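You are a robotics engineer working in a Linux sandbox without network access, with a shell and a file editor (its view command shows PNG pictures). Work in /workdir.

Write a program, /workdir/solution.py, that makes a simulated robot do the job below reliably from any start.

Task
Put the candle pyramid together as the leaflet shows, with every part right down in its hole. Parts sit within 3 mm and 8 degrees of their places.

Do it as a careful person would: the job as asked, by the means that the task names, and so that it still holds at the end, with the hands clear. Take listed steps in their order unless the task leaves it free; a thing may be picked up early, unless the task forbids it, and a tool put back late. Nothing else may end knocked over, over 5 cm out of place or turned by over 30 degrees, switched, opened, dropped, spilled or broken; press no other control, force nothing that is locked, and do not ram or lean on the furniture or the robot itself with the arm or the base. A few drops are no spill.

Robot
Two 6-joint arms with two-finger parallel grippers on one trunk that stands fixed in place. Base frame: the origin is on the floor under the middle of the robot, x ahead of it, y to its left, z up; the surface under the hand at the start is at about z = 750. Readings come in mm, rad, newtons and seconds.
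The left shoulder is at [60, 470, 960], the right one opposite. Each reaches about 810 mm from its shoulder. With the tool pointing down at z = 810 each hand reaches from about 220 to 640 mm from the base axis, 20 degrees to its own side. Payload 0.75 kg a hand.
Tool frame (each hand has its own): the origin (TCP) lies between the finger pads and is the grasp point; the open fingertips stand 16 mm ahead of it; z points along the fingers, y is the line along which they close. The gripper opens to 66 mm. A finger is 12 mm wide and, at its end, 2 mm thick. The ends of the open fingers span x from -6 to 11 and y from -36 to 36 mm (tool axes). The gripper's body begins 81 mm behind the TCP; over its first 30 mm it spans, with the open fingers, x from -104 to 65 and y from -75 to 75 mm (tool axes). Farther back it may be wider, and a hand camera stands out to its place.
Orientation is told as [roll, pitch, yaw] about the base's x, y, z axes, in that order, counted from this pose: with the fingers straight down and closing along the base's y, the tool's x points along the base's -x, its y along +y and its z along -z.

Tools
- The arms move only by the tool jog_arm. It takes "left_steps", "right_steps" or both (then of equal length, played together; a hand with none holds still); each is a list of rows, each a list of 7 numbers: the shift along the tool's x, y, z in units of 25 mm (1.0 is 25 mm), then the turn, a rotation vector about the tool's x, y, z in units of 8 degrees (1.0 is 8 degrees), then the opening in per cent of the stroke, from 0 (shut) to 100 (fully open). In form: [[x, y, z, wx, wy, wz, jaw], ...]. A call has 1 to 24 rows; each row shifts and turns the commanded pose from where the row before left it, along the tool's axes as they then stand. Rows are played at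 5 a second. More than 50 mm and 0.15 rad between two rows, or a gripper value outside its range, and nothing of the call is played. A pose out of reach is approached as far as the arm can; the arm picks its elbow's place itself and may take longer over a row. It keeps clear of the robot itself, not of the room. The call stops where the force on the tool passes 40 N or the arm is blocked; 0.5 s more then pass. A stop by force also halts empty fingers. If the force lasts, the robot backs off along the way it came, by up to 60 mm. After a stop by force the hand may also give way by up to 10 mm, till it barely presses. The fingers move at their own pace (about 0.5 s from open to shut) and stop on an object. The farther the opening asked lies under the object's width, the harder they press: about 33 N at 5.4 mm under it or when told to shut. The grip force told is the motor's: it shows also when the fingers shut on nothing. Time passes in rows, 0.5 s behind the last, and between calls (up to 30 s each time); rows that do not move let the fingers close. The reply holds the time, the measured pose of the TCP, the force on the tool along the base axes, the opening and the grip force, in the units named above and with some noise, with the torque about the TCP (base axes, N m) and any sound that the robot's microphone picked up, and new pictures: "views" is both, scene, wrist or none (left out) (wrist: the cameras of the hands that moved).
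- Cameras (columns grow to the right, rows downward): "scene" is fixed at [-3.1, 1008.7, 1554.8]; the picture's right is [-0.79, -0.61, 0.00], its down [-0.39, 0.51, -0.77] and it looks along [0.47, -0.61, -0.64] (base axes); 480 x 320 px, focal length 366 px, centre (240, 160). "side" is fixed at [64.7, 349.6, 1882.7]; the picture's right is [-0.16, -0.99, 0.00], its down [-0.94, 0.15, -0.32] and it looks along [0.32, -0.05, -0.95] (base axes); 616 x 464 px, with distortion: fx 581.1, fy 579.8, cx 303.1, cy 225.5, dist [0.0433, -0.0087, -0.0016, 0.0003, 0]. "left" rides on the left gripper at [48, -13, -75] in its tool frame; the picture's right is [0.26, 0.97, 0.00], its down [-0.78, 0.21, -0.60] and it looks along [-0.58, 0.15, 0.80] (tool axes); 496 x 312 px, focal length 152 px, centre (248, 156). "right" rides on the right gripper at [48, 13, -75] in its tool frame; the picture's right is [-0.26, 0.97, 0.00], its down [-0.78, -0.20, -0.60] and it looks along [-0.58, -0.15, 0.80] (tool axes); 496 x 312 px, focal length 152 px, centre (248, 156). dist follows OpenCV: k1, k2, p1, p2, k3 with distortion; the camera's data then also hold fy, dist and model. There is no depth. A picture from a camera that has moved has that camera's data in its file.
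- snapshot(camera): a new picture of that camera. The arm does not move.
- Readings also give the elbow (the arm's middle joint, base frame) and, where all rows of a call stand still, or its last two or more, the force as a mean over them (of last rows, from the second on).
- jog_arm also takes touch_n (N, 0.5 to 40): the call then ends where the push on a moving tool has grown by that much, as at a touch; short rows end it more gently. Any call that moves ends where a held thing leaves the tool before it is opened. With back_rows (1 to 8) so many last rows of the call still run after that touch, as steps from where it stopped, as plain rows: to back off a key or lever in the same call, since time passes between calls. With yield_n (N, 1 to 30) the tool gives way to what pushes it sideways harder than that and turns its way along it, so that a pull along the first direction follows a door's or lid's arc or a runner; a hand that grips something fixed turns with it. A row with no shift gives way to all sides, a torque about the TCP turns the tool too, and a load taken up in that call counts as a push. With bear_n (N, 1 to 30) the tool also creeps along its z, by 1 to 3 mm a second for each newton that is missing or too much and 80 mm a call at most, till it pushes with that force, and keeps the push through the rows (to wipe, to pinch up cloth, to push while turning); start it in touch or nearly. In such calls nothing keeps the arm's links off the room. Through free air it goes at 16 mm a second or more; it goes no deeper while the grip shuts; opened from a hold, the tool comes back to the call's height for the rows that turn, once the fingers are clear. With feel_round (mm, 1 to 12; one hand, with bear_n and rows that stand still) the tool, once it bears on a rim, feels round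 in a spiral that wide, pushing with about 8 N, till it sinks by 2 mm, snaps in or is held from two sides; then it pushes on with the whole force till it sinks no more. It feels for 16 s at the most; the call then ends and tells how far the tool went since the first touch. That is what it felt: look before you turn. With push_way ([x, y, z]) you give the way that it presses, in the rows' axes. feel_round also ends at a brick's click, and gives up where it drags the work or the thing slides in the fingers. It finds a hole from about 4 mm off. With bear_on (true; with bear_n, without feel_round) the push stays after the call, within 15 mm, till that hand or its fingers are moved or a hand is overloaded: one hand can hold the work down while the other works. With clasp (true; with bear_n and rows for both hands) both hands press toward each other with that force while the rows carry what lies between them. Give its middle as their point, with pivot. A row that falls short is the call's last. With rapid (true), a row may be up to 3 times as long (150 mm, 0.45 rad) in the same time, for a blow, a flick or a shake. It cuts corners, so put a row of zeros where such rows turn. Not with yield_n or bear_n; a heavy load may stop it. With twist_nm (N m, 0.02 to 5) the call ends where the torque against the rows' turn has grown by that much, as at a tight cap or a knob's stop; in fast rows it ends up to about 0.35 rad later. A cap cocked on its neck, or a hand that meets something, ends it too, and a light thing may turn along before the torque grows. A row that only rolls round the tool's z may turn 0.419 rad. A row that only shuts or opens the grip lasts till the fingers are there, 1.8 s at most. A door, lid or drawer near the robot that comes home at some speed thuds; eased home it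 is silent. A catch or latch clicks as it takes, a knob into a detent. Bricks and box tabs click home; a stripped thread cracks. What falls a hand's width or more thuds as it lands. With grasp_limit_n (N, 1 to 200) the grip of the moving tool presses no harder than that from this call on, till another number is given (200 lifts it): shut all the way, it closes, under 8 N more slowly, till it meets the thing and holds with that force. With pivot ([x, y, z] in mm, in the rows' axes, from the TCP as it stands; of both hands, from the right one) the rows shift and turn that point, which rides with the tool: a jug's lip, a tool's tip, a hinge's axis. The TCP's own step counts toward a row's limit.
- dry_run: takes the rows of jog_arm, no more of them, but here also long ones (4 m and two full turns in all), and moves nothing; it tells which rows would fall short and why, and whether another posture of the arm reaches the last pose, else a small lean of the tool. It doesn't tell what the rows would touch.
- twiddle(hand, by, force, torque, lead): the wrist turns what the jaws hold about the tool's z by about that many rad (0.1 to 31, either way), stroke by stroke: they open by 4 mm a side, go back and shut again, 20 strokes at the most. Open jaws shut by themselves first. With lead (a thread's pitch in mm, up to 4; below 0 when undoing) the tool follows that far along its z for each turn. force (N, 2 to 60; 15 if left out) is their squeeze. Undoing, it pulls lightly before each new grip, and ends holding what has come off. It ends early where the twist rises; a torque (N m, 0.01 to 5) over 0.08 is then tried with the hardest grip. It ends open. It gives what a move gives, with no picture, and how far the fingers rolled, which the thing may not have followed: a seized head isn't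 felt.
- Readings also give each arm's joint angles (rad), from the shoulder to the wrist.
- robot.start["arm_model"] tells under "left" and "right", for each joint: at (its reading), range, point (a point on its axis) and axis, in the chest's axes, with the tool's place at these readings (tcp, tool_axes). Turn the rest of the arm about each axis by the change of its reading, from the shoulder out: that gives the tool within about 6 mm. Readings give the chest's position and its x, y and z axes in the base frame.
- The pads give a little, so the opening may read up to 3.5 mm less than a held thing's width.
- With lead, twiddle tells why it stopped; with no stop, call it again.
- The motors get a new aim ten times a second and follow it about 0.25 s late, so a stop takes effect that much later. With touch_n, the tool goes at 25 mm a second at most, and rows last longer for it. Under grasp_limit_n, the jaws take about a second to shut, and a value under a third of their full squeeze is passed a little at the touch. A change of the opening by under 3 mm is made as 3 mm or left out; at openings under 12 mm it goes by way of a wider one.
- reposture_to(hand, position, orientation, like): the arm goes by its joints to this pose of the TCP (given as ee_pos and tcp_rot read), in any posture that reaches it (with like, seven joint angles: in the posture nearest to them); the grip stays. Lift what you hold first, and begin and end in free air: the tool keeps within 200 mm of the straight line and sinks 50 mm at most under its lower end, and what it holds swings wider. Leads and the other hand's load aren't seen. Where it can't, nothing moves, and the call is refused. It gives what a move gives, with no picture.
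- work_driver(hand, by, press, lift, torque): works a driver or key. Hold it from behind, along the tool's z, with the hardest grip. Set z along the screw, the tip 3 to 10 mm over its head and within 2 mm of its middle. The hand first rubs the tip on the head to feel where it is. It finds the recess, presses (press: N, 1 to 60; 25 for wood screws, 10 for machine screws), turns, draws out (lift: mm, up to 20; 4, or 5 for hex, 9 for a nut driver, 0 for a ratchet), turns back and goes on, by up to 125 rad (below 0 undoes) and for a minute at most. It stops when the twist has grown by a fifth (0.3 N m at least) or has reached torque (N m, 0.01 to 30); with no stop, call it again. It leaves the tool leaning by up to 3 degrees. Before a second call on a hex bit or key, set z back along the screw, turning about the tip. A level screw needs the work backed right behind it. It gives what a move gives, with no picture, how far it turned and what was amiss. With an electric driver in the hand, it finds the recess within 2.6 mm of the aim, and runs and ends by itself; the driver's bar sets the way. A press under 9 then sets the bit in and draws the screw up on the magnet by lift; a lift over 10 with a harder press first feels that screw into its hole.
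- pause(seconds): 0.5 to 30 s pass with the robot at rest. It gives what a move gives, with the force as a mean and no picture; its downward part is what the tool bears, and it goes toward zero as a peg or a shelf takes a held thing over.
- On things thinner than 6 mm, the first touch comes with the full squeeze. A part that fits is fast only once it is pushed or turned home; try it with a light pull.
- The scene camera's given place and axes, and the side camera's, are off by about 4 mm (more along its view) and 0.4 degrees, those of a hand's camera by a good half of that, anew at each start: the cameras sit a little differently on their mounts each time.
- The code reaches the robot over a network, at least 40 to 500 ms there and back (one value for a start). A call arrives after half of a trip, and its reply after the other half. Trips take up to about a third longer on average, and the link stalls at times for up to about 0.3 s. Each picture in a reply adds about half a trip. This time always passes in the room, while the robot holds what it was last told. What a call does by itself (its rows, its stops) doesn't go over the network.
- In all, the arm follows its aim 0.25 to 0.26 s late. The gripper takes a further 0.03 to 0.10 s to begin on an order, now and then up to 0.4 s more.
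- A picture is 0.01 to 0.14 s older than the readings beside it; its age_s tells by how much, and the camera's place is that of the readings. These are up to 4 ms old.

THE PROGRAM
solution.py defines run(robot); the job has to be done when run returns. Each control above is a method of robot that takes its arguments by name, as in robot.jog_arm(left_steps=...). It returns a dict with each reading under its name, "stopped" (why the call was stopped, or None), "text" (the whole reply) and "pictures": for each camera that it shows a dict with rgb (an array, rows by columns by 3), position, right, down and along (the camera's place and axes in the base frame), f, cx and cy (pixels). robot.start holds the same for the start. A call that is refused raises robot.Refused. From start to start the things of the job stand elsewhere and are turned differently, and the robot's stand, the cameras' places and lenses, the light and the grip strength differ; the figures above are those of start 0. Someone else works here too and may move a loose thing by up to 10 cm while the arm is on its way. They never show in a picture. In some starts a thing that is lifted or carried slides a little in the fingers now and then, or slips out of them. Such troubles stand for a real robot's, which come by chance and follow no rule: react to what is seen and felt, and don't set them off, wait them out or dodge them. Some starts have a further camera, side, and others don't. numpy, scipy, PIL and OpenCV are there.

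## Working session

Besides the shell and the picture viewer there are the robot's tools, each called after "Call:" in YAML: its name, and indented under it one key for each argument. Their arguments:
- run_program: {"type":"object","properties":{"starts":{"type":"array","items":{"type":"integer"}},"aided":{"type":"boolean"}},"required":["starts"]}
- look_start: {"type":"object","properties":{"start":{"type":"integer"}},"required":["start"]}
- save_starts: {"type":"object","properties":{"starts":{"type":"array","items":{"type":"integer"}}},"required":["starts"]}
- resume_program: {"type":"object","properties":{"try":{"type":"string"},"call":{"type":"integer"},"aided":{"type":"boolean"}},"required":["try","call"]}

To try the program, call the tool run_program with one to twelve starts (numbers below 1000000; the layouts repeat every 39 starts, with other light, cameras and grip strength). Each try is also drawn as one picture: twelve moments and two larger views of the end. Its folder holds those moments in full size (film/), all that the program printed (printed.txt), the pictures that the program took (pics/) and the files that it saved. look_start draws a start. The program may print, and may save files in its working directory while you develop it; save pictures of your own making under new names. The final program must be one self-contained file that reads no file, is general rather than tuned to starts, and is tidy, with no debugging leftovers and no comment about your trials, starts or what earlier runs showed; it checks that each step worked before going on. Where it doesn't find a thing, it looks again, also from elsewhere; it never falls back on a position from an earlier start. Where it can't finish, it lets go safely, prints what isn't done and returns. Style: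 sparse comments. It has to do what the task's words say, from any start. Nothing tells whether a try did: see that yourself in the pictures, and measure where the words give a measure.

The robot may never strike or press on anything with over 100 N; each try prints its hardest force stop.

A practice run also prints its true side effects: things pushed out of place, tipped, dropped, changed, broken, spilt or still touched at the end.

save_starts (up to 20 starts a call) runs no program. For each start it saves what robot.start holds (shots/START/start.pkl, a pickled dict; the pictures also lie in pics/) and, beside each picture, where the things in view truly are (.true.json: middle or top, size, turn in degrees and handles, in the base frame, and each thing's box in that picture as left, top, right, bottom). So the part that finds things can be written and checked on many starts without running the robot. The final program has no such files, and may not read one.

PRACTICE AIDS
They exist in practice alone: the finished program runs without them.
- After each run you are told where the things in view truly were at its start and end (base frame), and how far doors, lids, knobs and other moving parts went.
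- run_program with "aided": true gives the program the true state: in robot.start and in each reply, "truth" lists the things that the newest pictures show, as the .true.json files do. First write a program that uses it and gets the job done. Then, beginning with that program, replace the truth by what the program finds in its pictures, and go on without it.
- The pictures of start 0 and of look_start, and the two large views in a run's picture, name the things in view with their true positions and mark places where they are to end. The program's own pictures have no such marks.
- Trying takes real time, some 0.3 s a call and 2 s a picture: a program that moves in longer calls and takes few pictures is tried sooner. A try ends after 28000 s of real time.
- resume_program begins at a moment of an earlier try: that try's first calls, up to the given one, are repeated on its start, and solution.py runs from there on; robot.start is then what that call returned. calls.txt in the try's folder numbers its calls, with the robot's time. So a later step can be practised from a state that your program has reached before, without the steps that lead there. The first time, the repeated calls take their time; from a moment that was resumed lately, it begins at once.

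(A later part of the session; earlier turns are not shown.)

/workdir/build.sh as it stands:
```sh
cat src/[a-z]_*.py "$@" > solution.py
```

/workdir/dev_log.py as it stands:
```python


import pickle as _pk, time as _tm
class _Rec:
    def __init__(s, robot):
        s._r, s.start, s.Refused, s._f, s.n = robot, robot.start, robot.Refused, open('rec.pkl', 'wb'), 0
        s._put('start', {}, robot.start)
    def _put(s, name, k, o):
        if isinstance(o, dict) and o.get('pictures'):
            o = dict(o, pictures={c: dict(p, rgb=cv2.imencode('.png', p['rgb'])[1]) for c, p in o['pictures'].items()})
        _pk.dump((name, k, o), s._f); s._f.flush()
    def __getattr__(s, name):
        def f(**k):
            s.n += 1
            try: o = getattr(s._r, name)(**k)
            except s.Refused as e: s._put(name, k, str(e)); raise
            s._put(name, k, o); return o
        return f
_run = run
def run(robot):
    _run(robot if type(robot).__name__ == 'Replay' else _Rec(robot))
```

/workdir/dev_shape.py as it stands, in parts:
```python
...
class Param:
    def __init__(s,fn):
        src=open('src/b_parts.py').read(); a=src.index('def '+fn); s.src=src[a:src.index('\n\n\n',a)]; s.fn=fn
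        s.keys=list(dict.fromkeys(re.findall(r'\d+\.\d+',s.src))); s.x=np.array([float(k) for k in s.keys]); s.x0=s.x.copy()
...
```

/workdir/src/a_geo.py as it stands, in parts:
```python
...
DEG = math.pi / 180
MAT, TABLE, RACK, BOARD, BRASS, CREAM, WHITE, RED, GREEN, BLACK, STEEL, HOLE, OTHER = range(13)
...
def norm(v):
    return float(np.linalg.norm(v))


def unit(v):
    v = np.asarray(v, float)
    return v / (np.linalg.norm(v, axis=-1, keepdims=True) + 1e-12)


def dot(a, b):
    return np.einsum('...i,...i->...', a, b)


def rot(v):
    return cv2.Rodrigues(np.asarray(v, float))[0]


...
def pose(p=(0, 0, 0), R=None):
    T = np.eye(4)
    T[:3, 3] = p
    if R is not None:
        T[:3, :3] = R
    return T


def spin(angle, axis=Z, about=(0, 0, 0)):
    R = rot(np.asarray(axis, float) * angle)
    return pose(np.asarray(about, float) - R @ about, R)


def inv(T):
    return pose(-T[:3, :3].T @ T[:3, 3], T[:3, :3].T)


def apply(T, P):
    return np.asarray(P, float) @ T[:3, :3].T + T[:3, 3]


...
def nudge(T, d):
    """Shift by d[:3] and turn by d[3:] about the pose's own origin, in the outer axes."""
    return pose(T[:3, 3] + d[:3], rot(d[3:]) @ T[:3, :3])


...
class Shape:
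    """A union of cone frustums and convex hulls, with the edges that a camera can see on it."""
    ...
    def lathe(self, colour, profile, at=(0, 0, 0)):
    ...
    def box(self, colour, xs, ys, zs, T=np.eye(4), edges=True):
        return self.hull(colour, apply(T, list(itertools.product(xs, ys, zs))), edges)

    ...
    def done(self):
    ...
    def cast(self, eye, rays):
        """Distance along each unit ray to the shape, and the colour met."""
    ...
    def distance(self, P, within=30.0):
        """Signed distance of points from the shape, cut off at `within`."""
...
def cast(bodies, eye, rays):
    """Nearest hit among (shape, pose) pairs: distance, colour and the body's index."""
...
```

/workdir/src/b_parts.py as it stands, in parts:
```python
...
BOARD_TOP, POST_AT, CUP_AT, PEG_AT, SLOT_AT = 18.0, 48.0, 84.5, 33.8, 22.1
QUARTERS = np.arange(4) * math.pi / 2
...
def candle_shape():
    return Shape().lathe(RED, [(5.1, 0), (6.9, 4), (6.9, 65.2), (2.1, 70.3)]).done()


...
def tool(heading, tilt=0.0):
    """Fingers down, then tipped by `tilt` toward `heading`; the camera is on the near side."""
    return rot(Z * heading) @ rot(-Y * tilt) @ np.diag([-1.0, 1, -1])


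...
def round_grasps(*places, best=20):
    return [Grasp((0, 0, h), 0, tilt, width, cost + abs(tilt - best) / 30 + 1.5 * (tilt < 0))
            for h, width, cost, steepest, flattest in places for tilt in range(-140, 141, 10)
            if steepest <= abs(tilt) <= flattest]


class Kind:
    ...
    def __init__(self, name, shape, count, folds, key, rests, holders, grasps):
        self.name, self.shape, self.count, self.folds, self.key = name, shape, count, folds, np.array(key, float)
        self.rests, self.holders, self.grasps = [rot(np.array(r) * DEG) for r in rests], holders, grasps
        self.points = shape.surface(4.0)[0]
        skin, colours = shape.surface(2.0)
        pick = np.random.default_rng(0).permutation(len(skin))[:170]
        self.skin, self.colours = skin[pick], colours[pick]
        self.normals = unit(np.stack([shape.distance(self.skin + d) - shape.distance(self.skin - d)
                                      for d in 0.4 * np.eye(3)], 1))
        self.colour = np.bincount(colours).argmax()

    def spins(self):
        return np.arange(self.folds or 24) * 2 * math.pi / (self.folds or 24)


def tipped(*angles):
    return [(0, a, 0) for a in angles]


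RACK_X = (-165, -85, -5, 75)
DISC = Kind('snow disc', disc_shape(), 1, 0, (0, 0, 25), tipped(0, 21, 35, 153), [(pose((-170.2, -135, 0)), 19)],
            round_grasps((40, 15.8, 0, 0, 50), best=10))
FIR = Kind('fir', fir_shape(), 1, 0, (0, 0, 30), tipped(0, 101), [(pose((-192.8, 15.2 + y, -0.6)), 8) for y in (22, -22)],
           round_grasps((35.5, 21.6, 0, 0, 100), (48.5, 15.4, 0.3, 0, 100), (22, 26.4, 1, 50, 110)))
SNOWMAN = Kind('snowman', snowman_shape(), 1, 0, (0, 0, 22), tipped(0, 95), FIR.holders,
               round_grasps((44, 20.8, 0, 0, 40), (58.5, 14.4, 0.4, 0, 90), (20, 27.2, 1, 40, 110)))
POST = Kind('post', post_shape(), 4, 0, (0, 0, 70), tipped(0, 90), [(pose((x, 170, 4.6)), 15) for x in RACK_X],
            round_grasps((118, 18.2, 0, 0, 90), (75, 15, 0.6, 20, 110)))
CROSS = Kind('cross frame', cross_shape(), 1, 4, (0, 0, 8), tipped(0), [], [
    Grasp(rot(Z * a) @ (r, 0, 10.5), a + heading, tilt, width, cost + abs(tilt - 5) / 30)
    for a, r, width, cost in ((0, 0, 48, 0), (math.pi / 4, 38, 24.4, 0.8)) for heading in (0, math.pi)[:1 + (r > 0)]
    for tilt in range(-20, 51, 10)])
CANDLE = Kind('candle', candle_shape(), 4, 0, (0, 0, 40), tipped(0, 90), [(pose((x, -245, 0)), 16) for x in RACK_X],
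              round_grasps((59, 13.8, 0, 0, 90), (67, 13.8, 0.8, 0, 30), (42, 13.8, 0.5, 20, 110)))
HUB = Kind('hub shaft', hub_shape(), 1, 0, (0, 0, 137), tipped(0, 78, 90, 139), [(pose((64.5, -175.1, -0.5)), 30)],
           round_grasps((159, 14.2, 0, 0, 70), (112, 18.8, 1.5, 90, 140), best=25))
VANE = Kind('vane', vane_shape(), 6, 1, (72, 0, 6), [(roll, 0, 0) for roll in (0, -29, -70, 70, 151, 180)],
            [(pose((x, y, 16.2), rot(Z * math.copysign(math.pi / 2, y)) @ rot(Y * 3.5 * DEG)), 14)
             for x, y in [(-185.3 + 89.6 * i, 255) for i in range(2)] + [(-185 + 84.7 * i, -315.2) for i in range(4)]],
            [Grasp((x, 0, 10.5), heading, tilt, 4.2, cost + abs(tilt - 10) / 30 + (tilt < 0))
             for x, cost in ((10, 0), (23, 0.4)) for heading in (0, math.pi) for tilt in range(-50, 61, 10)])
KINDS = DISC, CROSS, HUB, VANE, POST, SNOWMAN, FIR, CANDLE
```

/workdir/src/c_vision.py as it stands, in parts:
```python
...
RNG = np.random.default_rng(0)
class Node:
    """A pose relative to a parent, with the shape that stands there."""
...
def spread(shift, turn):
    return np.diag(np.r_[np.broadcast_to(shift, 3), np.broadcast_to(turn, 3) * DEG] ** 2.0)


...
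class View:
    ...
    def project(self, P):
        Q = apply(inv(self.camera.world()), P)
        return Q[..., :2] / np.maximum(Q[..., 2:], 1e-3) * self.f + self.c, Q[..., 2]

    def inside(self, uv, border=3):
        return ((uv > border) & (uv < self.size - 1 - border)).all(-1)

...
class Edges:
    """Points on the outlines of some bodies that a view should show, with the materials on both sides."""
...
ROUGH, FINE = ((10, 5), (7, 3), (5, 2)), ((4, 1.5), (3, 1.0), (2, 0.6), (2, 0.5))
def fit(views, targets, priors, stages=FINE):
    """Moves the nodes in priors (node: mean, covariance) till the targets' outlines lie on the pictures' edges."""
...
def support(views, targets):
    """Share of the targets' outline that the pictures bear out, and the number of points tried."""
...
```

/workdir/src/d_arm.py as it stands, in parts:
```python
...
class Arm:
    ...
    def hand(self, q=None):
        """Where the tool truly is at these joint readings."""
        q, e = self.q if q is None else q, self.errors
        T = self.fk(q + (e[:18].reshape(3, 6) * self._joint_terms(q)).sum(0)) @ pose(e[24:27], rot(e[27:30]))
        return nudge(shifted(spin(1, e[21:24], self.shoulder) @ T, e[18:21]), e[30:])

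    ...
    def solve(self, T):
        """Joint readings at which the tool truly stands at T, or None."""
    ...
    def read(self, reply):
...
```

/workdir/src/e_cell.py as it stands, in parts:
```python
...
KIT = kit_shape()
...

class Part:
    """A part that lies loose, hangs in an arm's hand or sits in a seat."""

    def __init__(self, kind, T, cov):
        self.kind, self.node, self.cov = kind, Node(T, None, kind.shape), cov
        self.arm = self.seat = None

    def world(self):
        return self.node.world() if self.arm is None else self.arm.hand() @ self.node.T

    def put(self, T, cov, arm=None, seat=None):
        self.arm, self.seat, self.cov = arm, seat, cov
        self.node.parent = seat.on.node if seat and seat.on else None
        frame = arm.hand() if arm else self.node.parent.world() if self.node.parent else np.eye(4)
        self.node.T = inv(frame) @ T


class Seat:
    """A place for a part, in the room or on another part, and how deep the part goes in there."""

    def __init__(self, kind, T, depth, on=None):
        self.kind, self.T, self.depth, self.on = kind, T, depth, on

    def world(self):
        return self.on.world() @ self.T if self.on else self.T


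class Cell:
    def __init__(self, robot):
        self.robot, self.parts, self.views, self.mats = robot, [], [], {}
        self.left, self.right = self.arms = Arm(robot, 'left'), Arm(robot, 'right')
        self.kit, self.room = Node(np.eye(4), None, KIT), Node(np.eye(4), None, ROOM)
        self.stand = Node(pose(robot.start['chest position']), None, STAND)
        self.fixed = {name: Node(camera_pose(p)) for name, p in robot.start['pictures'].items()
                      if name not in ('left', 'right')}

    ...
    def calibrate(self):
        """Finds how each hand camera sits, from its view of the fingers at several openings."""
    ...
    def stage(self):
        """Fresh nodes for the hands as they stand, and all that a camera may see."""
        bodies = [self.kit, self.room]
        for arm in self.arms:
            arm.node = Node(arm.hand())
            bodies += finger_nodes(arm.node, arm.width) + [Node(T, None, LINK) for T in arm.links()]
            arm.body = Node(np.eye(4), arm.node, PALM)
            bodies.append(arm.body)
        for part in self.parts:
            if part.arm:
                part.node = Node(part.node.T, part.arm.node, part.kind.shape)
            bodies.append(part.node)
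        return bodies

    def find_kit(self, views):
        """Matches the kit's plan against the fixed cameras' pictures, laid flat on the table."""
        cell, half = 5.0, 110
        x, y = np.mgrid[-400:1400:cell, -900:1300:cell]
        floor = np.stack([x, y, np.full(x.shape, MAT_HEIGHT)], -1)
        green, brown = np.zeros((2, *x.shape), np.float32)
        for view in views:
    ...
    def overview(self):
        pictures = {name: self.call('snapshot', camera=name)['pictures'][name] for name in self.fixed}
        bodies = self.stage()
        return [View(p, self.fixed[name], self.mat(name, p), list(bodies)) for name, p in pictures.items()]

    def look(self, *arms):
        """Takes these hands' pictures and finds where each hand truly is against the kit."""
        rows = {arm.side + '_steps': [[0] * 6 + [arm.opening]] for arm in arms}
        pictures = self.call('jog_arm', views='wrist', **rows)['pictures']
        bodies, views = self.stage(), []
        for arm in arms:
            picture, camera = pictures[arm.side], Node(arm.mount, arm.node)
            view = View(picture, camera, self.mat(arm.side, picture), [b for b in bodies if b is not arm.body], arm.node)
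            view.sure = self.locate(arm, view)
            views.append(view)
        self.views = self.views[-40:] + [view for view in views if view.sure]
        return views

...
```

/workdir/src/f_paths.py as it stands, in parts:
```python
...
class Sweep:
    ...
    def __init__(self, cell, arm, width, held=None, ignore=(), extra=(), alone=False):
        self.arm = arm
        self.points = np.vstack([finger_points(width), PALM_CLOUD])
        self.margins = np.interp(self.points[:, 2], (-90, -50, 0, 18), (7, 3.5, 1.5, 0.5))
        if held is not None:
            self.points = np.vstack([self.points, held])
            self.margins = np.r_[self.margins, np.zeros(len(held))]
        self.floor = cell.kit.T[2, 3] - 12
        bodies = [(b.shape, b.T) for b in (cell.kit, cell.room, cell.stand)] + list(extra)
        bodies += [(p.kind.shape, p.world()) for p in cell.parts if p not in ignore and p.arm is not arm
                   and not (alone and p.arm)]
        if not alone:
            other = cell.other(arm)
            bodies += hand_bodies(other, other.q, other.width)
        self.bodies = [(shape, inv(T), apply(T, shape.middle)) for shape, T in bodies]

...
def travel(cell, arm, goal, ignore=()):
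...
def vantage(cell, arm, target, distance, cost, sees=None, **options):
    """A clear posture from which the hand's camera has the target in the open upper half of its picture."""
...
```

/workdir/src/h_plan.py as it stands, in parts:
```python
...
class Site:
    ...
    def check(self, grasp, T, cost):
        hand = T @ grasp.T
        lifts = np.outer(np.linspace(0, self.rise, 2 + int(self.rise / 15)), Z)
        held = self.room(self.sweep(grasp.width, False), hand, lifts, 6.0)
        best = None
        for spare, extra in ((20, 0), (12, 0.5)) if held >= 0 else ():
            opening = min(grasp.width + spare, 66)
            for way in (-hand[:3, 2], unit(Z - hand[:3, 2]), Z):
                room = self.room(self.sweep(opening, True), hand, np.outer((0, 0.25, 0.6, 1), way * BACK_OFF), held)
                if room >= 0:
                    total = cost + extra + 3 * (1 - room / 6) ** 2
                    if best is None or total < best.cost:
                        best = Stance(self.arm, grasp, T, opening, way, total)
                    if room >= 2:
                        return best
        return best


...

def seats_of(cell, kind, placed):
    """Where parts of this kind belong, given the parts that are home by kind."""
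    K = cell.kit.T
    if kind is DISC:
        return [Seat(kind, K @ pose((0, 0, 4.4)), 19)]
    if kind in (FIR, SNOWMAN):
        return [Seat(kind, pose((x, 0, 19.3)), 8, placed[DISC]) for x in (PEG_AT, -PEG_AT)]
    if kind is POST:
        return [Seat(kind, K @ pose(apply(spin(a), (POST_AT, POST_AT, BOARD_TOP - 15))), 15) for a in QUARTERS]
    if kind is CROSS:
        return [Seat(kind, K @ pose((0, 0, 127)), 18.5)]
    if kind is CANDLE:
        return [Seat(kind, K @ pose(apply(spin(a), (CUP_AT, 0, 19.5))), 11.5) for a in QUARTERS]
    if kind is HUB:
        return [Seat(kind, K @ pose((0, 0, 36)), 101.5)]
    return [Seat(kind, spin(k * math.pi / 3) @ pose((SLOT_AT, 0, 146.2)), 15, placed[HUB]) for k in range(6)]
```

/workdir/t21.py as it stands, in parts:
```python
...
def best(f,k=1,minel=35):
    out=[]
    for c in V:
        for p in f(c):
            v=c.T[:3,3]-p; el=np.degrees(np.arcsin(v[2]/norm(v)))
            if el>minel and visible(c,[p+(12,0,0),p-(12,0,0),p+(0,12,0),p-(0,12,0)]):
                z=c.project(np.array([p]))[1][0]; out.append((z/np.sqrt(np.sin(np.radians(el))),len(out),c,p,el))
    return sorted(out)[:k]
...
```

```bash
cd /workdir && python3 - <<'E'
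s=open('src/e_cell.py').read()
a=s.index('class Part:'); b=s.index('class Cell:')
s=s[:a]+'''class Part:
    """A part that lies loose on the kit, hangs in an arm's hand or sits in its seat."""

    def __init__(self, kind, T, cov, on):
        self.kind, self.node = kind, Node(None, None, kind.shape)
        self.rest(T, cov, on)

    def world(self):
        return self.node.world() if self.arm is None else self.arm.hand() @ self.node.T

    def rest(self, T, cov, on, seat=None):
        self.node.T, self.node.parent = inv(on.world()) @ T, on
        self.cov, self.arm, self.seat = cov, None, seat

    def hang(self, arm, T, cov):
        self.node.T, self.node.parent = T, arm.node
        self.cov, self.arm, self.seat = cov, arm, None


class Seat:
    """A place for a part on the kit or on another part, and how deep the part goes in there."""

    def __init__(self, T, depth, on):
        self.T, self.depth, self.on = T, depth, on

    def world(self):
        return self.on.world() @ self.T


'''+s[b:]
s=s.replace('''        bodies = [self.kit, self.room]
''','''        bodies = [self.kit, self.room, self.stand]
''')
s=s.replace('''        for part in self.parts:
            if part.arm:
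                part.node = Node(part.node.T, part.arm.node, part.kind.shape)
            bodies.append(part.node)
        return bodies
''','''        for part in self.parts:
            if part.arm:
                part.node.parent = part.arm.node
        return bodies + [part.node for part in self.parts]

    def dress(self, views):
        """Brings earlier views up to date with the parts that are known now."""
        shapes = [kind.shape for kind in KINDS]
        for view in views:
            view.bodies = [b for b in view.bodies if b.shape not in shapes] + [p.node for p in self.parts if not p.arm]
        return views
''')
s=s.replace("self.views = self.views[-40:] + [view for view in views if view.sure]\n        ","")
s=s.replace("self.robot, self.parts, self.views, self.mats = robot, [], [], {}","self.robot, self.parts, self.mats = robot, [], {}")
open('src/e_cell.py','w').write(s)

s=open('src/h_plan.py').read()
a=s.index('def seats_of')
s=s[:a]+'''def seats_of(cell, kind):
    """Where parts of this kind belong; none while the part that carries them isn't home."""
    home = {part.kind: part.node for part in cell.parts if part.seat}
    if kind is DISC:
        return [Seat(pose((0, 0, 4.4)), 19, cell.kit)]
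    if kind in (FIR, SNOWMAN):
        return [Seat(pose((x, 0, 19.3)), 8, home[DISC]) for x in (PEG_AT, -PEG_AT)]
    if kind is POST:
        return [Seat(pose(apply(spin(a), (POST_AT, POST_AT, BOARD_TOP - 15))), 15, cell.kit) for a in QUARTERS]
    if kind is CROSS:
        return [Seat(pose((0, 0, 127)), 18.5, cell.kit)]
    if kind is CANDLE:
        return [Seat(pose(apply(spin(a), (CUP_AT, 0, 19.5))), 11.5, cell.kit) for a in QUARTERS]
    if kind is HUB:
        return [Seat(pose((0, 0, 36)), 101.5, cell.kit)]
    return [Seat(spin(k * math.pi / 3) @ pose((SLOT_AT, 0, 146.2)), 15, home[HUB]) for k in range(6)]
'''
s=s.replace("((20, 0), (12, 0.5))","((20, 0), (13, 0.4), (8, 1))")
open('src/h_plan.py','w').write(s)
s=open('src/b_parts.py').read()
s=s.replace("for tilt in range(-140, 141, 10)","for tilt in (-15, -5, 5, 15, *range(-140, 141, 10))").replace("(67, 13.8, 0.8, 0, 30)","(65, 13.8, 0.6, 0, 50)").replace("(self.folds or 24) * 2 * math.pi / (self.folds or 24)","(self.folds or 36) * 2 * math.pi / (self.folds or 36)")
s=s.replace("return Shape().lathe(RED, [(5.1, 0), (6.9, 4), (6.9, 65.2), (2.1, 70.3)]).done()","return Shape().lathe(RED, [(5.1, 0), (6.9, 4), (6.9, 65.2), (2.1, 70.3)]).done()")
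open('src/b_parts.py','w').write(s)
E
cat > src/g_find.py <<'E'


# ---------------------------------------------------------------- finding parts

class Evidence:
    """For each material, how much better it would explain a view's pixels than the known things do."""

    def __init__(self, view):
        self.view, self.step = view, 2 if view.hand else 1
        v, u = np.mgrid[0:view.size[1]:self.step, 0:view.size[0]:self.step]
        self.shape, self.rays = u.shape, view.rays(np.c_[u.ravel(), v.ravel()])
        self.match = np.log(view.match[:, v, u] / np.float32(255) + np.float32(0.15))
        self.depth, self.colour = np.full(u.size, np.inf), np.full(u.size, OTHER)
        self.weight = 1.0 if view.hand else 0.5
        self.add(view.bodies)

    def add(self, bodies):
        depth, colour, _ = cast([(b.shape, b.world()) for b in bodies], self.view.eye(), self.rays)
        self.depth, self.colour = np.minimum(depth, self.depth), np.where(depth < self.depth, colour, self.colour)
        colour, around = self.colour.reshape(self.shape), np.ones((3, 3), np.uint8)
        known = np.full(self.shape, -2, np.float32)
        for c in np.unique(colour):
            near = cv2.dilate((colour == c).astype(np.uint8), around) > 0
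            known = np.maximum(known, np.where(near, self.match[c] if c != OTHER else -0.3, -2))
        self.gain = np.clip(self.match - known, -1, 1).astype(np.float32)
        self.free = cv2.erode(np.minimum(self.depth, 1e4).astype(np.float32).reshape(self.shape), around)

    def at(self, P, colours):
        """Gain at these points, and whether they can be seen."""
        uv, depth = self.view.project(P)
        u, v = (np.clip(uv[..., k] / self.step + 0.5, 0, self.shape[1 - k] - 1).astype(int) for k in (0, 1))
        sight = self.view.eye() - P
        far = np.sqrt(dot(sight, sight))
        seen = self.view.inside(uv, 0) & (depth > 20) & (far < self.free[v, u] + 6 + 0.03 * far)
        return self.gain[colours, v, u], seen * self.weight * np.minimum(300 / far, 1.3), sight / far[..., None]


def kit_heights():
    x, y = np.mgrid[-300:180:4, -560:520:4]
    eye = np.array([0, 0, 1e5])
    rays = unit(np.stack([x, y, 0 * x], -1).reshape(-1, 3) - eye)
    depth = KIT.cast(eye, rays)[0]
    return np.c_[x.ravel(), y.ravel()], np.where(np.isfinite(depth), eye[2] + depth * rays[:, 2], -12).reshape(x.shape)


GRID, HEIGHTS = kit_heights()


def ground(P):
    """Height of the kit under points given in its own frame."""
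    i, j = (np.clip((P[..., k] - GRID[0, k]) / 4 + 0.5, 0, HEIGHTS.shape[k] - 1).astype(int) for k in (0, 1))
    return HEIGHTS[i, j]


class Finder:
    """Searches some views for parts that aren't known yet."""

    def __init__(self, cell, views):
        self.cell, self.views = cell, cell.dress(views)
        self.evidence = [Evidence(view) for view in views]

    def score(self, kind, poses):
        """How well poses on the kit explain the views, from about -1 to 1."""
        poses = self.cell.kit.T @ poses
        P = kind.skin @ poses[:, :3, :3].transpose(0, 2, 1) + poses[:, None, :3, 3]
        N = kind.normals @ poses[:, :3, :3].transpose(0, 2, 1)
        total = weight = 0
        for e in self.evidence:
            if e.at(P[::7, ::9], MAT)[1].any():
                gain, seen, sight = e.at(P, kind.colours)
                w = seen * np.maximum(dot(N, sight), 0)
                total, weight = total + (w * gain).sum(1), weight + w.sum(1)
        return total / (weight + 0.08 * len(kind.skin)) + np.zeros(len(poses))

    def climb(self, kind, T, shift, turn):
        for scale in (1, 0.8, 0.6, 0.4, 0.25):
            d = RNG.normal(size=(120, 6)) * RNG.uniform(0.2, 1.2, (120, 1)) * scale
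            d[0] = 0
            key = T @ pose(kind.key)
            poses = np.array([nudge(key, x) for x in d * np.r_[shift, np.radians(turn)]]) @ pose(-kind.key)
            P = kind.skin @ poses[:, :3, :3].transpose(0, 2, 1) + poses[:, None, :3, 3]
            under = np.where(ground(P) < 0, -12, 0)
            score = self.score(kind, poses) - 0.03 * np.maximum((under - P[..., 2]).max(1) - 1, 0)
            T = poses[score.argmax()]
        return score.max(), T

    def guesses(self, kind):
        found = []
        for R in kind.rests:
            height = -((kind.points - kind.key) @ R[2]).min()
            keys = np.c_[GRID, np.maximum(HEIGHTS.ravel(), 0) * (HEIGHTS.ravel() < 18.5) + height - 4 * (kind is VANE)]
            total = weight = 0
            for e in self.evidence:
                gain, seen, _ = e.at(apply(self.cell.kit.T, keys), kind.colour)
                total, weight = total + gain * seen, weight + seen
            heat = cv2.GaussianBlur((total / (weight + 0.5)).reshape(HEIGHTS.shape), (0, 0), kind.girth / 8)
            peaks = np.nonzero(((heat == cv2.dilate(heat, np.ones((5, 5)))) & (heat > 0.05)).ravel())[0]
            turns = [spin(a * DEG)[:3, :3] @ R for a in range(0, 360, 12)] if R[2, 2] < 0.99 or kind.folds else [R]
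            for k in peaks[np.argsort(-heat.ravel()[peaks])[:6]]:
                poses = np.array([pose(keys[k] - Q @ kind.key, Q) for Q in turns])
                score = self.score(kind, poses)
                found.append((score.max(), len(found), poses[score.argmax()]))
        return [T for _, _, T in sorted(found, reverse=True)[:5]]

    def confirm(self, kind, T, cov):
        """Fits a guess to the edges; gives the part and how well the views bear it out."""
        part = Part(kind, self.cell.kit.T @ T, cov, self.cell.kit)
        for view in self.views:
            view.bodies.append(part.node)
        views = nearest_views(self.views, part, 4)
        prior = about(cov, T[:3, :3] @ kind.key)
        part.cov = fit(views, [part.node], {part.node: (T, prior)}, ROUGH[2:] + FINE[:3])[part.node]
        edges, count = support(views, [part.node])
        for view in self.views:
            view.bodies.remove(part.node)
        colour = self.score(kind, part.node.T[None])[0]
        clash = any(p.kind.shape.distance(apply(inv(p.world()) @ part.world(), kind.points)).min() < -4
                    for p in self.cell.parts)
        return part, 0 if clash or count < 15 or colour < 0.2 else edges + 0.5 * colour

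    def accept(self, part):
        self.cell.parts.append(part)
        self.cell.dress(self.views)
        for e in self.evidence:
            e.add([part.node])

    def missing(self, kind):
        return kind.count - sum(part.kind is kind for part in self.cell.parts)

    def search(self):
        for kind in KINDS:
            for T, _ in kind.holders if kind not in (FIR, SNOWMAN) else ():
                if self.missing(kind) and self.score(kind, T[None])[0] > 0.35:
                    part, quality = self.confirm(kind, T, spread(1.5, 1.5))
                    if quality > 1.05:
                        self.accept(part)
        for least in (1.0, 0.8):
            for kind in KINDS:
                while self.missing(kind):
                    guesses = self.guesses(kind) + [T for T, _ in kind.holders if self.score(kind, T[None])[0] > 0.1]
                    climbed = sorted((self.climb(kind, T, (4, 4, 5), (7, 7, 7)) for T in guesses), key=lambda c: -c[0])
                    tried = [self.confirm(kind, U, spread(4, 7)) for score, T in climbed[:3] if score > 0.2
                             for U in kind.look_alikes(T)]
                    part, quality = max(tried, key=lambda t: t[1], default=(None, 0))
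                    if quality < least:
                        break
                    self.accept(part)


def nearest_views(views, part, most):
    """The views that show a part best."""
    rated = []
    for view in views:
        count = len(Edges(view, [part.node]).uv)
        if count > 8:
            rated.append((count * (1 if view.hand else 0.3), len(rated), view))
    return [view for _, _, view in sorted(rated, reverse=True)[:most]]


def about(cov, point):
    """The covariance of a pose whose errors are given as shifts and turns about a point at this offset from its origin."""
    A = np.eye(6)
    A[:3, 3:] = np.cross(point, np.eye(3)).T
    return A @ cov @ A.T
E
python3 - <<'E'
s=open('/workdir/src/b_parts.py').read()
s=s.replace('''        self.colour = np.bincount(colours).argmax()
''','''        self.colour = np.bincount(colours).argmax()
        self.girth = np.linalg.norm(skin - self.key, axis=1)[colours == self.colour].min() + np.ptp(skin, axis=0).min() / 4

    def look_alikes(self, T):
        """This pose, and those that a rough look may take for it."""
        if self is CROSS and T[2, 2] < 0:
            return [T @ spin(math.pi, X, (0, 0, 5.25))]
        if self in (POST, CANDLE) and abs(T[2, 2]) < 0.7:
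            return [T, T @ spin(math.pi, X, self.shape.middle)]
        if self is VANE:
            return [T, T @ spin(math.pi, rot(X * 29 * DEG) @ Z, (70, 0, 6.3))[[0, 1, 2, 3]] if 0 else T @ spin(math.pi, X, (0, 0, 6.3))]
        if self is DISC or self is HUB:
            return [T @ spin(a) for a in np.arange(6) * math.pi / (6 if self is DISC else 18)]
        return [T]
''').replace("T @ spin(math.pi, rot(X * 29 * DEG) @ Z, (70, 0, 6.3))[[0, 1, 2, 3]] if 0 else ","")
open('/workdir/src/b_parts.py','w').write(s)
E
cat > x5.py <<'E'


PARKS = {'left': (300, 620, 1060), 'right': (300, -520, 1060)}


def park(cell, arm):
    travel(cell, arm, arm.solve(pose(PARKS[arm.side], tool(0))))


def run(robot):
    c = Cell(robot); L, R = c.arms
    c.calibrate(); c.find_kit(c.overview()); views = c.look(L, R)
    K = c.kit.T
    lid = Shape().box(OTHER, (-290, 130), (-480, 440), (0, 175), edges=False).done()
    c.parts.append(Part(POST, K, None, c.kit)); c.parts[0].kind = type('K', (), dict(shape=lid, points=None)); c.parts[0].node.shape = Shape().box(OTHER, (0, 1), (0, 1), (-9, -8)).done()
    park(c, R)
    for arm, spots in ((L, ((-150, 300), (20, 320), (-160, 80), (-10, 0), (-170, -120), (0, -170))), (R, ((-160, -360), (20, -350), (-80, -200)))):
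        for x, y in spots:
            q = vantage(c, arm, apply(K, (x, y, 20)), 270, lambda sight, far: far / 150 + 1.5 * abs(sight[2] + 0.85))
            if q is None: print('none', x, y); continue
            travel(c, arm, q); v = c.look(arm)[0]; print(x, y, v.sure, round(v.score, 2), round(norm(v.eye() - apply(K, (x, y, 20)))))
        park(c, arm)
    c.overview()
E
sh build.sh x5.py dev_log.py; python3 -c "exec(open('dev.py').read()); print([(k.name,round(k.girth,1),len(k.grasps),len(k.points)) for k in KINDS])"
```

```text
[('snow disc', np.float64(18.6), 15, 1196), ('cross frame', np.float64(6.0), 24, 1249), ('hub shaft', np.float64(26.0), 31, 932), ('vane', np.float64(10.2), 48, 462), ('post', np.float64(12.1), 43, 514), ('snowman', np.float64(9.4), 52, 354), ('fir', np.float64(10.1), 64, 292), ('candle', np.float64(10.4), 58, 184)]
```

```bash
cd /workdir && python3 - <<'E'
s=open('src/f_paths.py').read()
s=s.replace("for b in (cell.kit, cell.room, cell.stand)] + list(extra)","for b in (cell.kit, cell.room, cell.stand)] + cell.hazards + list(extra)")
open('src/f_paths.py','w').write(s)
s=open('src/e_cell.py').read()
s=s.replace("self.robot, self.parts, self.mats = robot, [], {}","self.robot, self.parts, self.hazards, self.mats = robot, [], [], {}")
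open('src/e_cell.py','w').write(s)
s=open('x5.py').read()
a=s.index("    c.parts.append"); b=s.index("    park(c, R)")
s=s[:a]+"    c.hazards = [(lid, K)]\n"+s[b:]
s=s.replace("print(x, y, v.sure, round(v.score, 2), round(norm(v.eye() - apply(K, (x, y, 20)))))","print(round(v.score, 2), round(norm(v.eye() - apply(K, (x, y, 20)))), end='; ')")
open('x5.py','w').write(s)
E
sh build.sh x5.py dev_log.py
```

```text
(no output)
```

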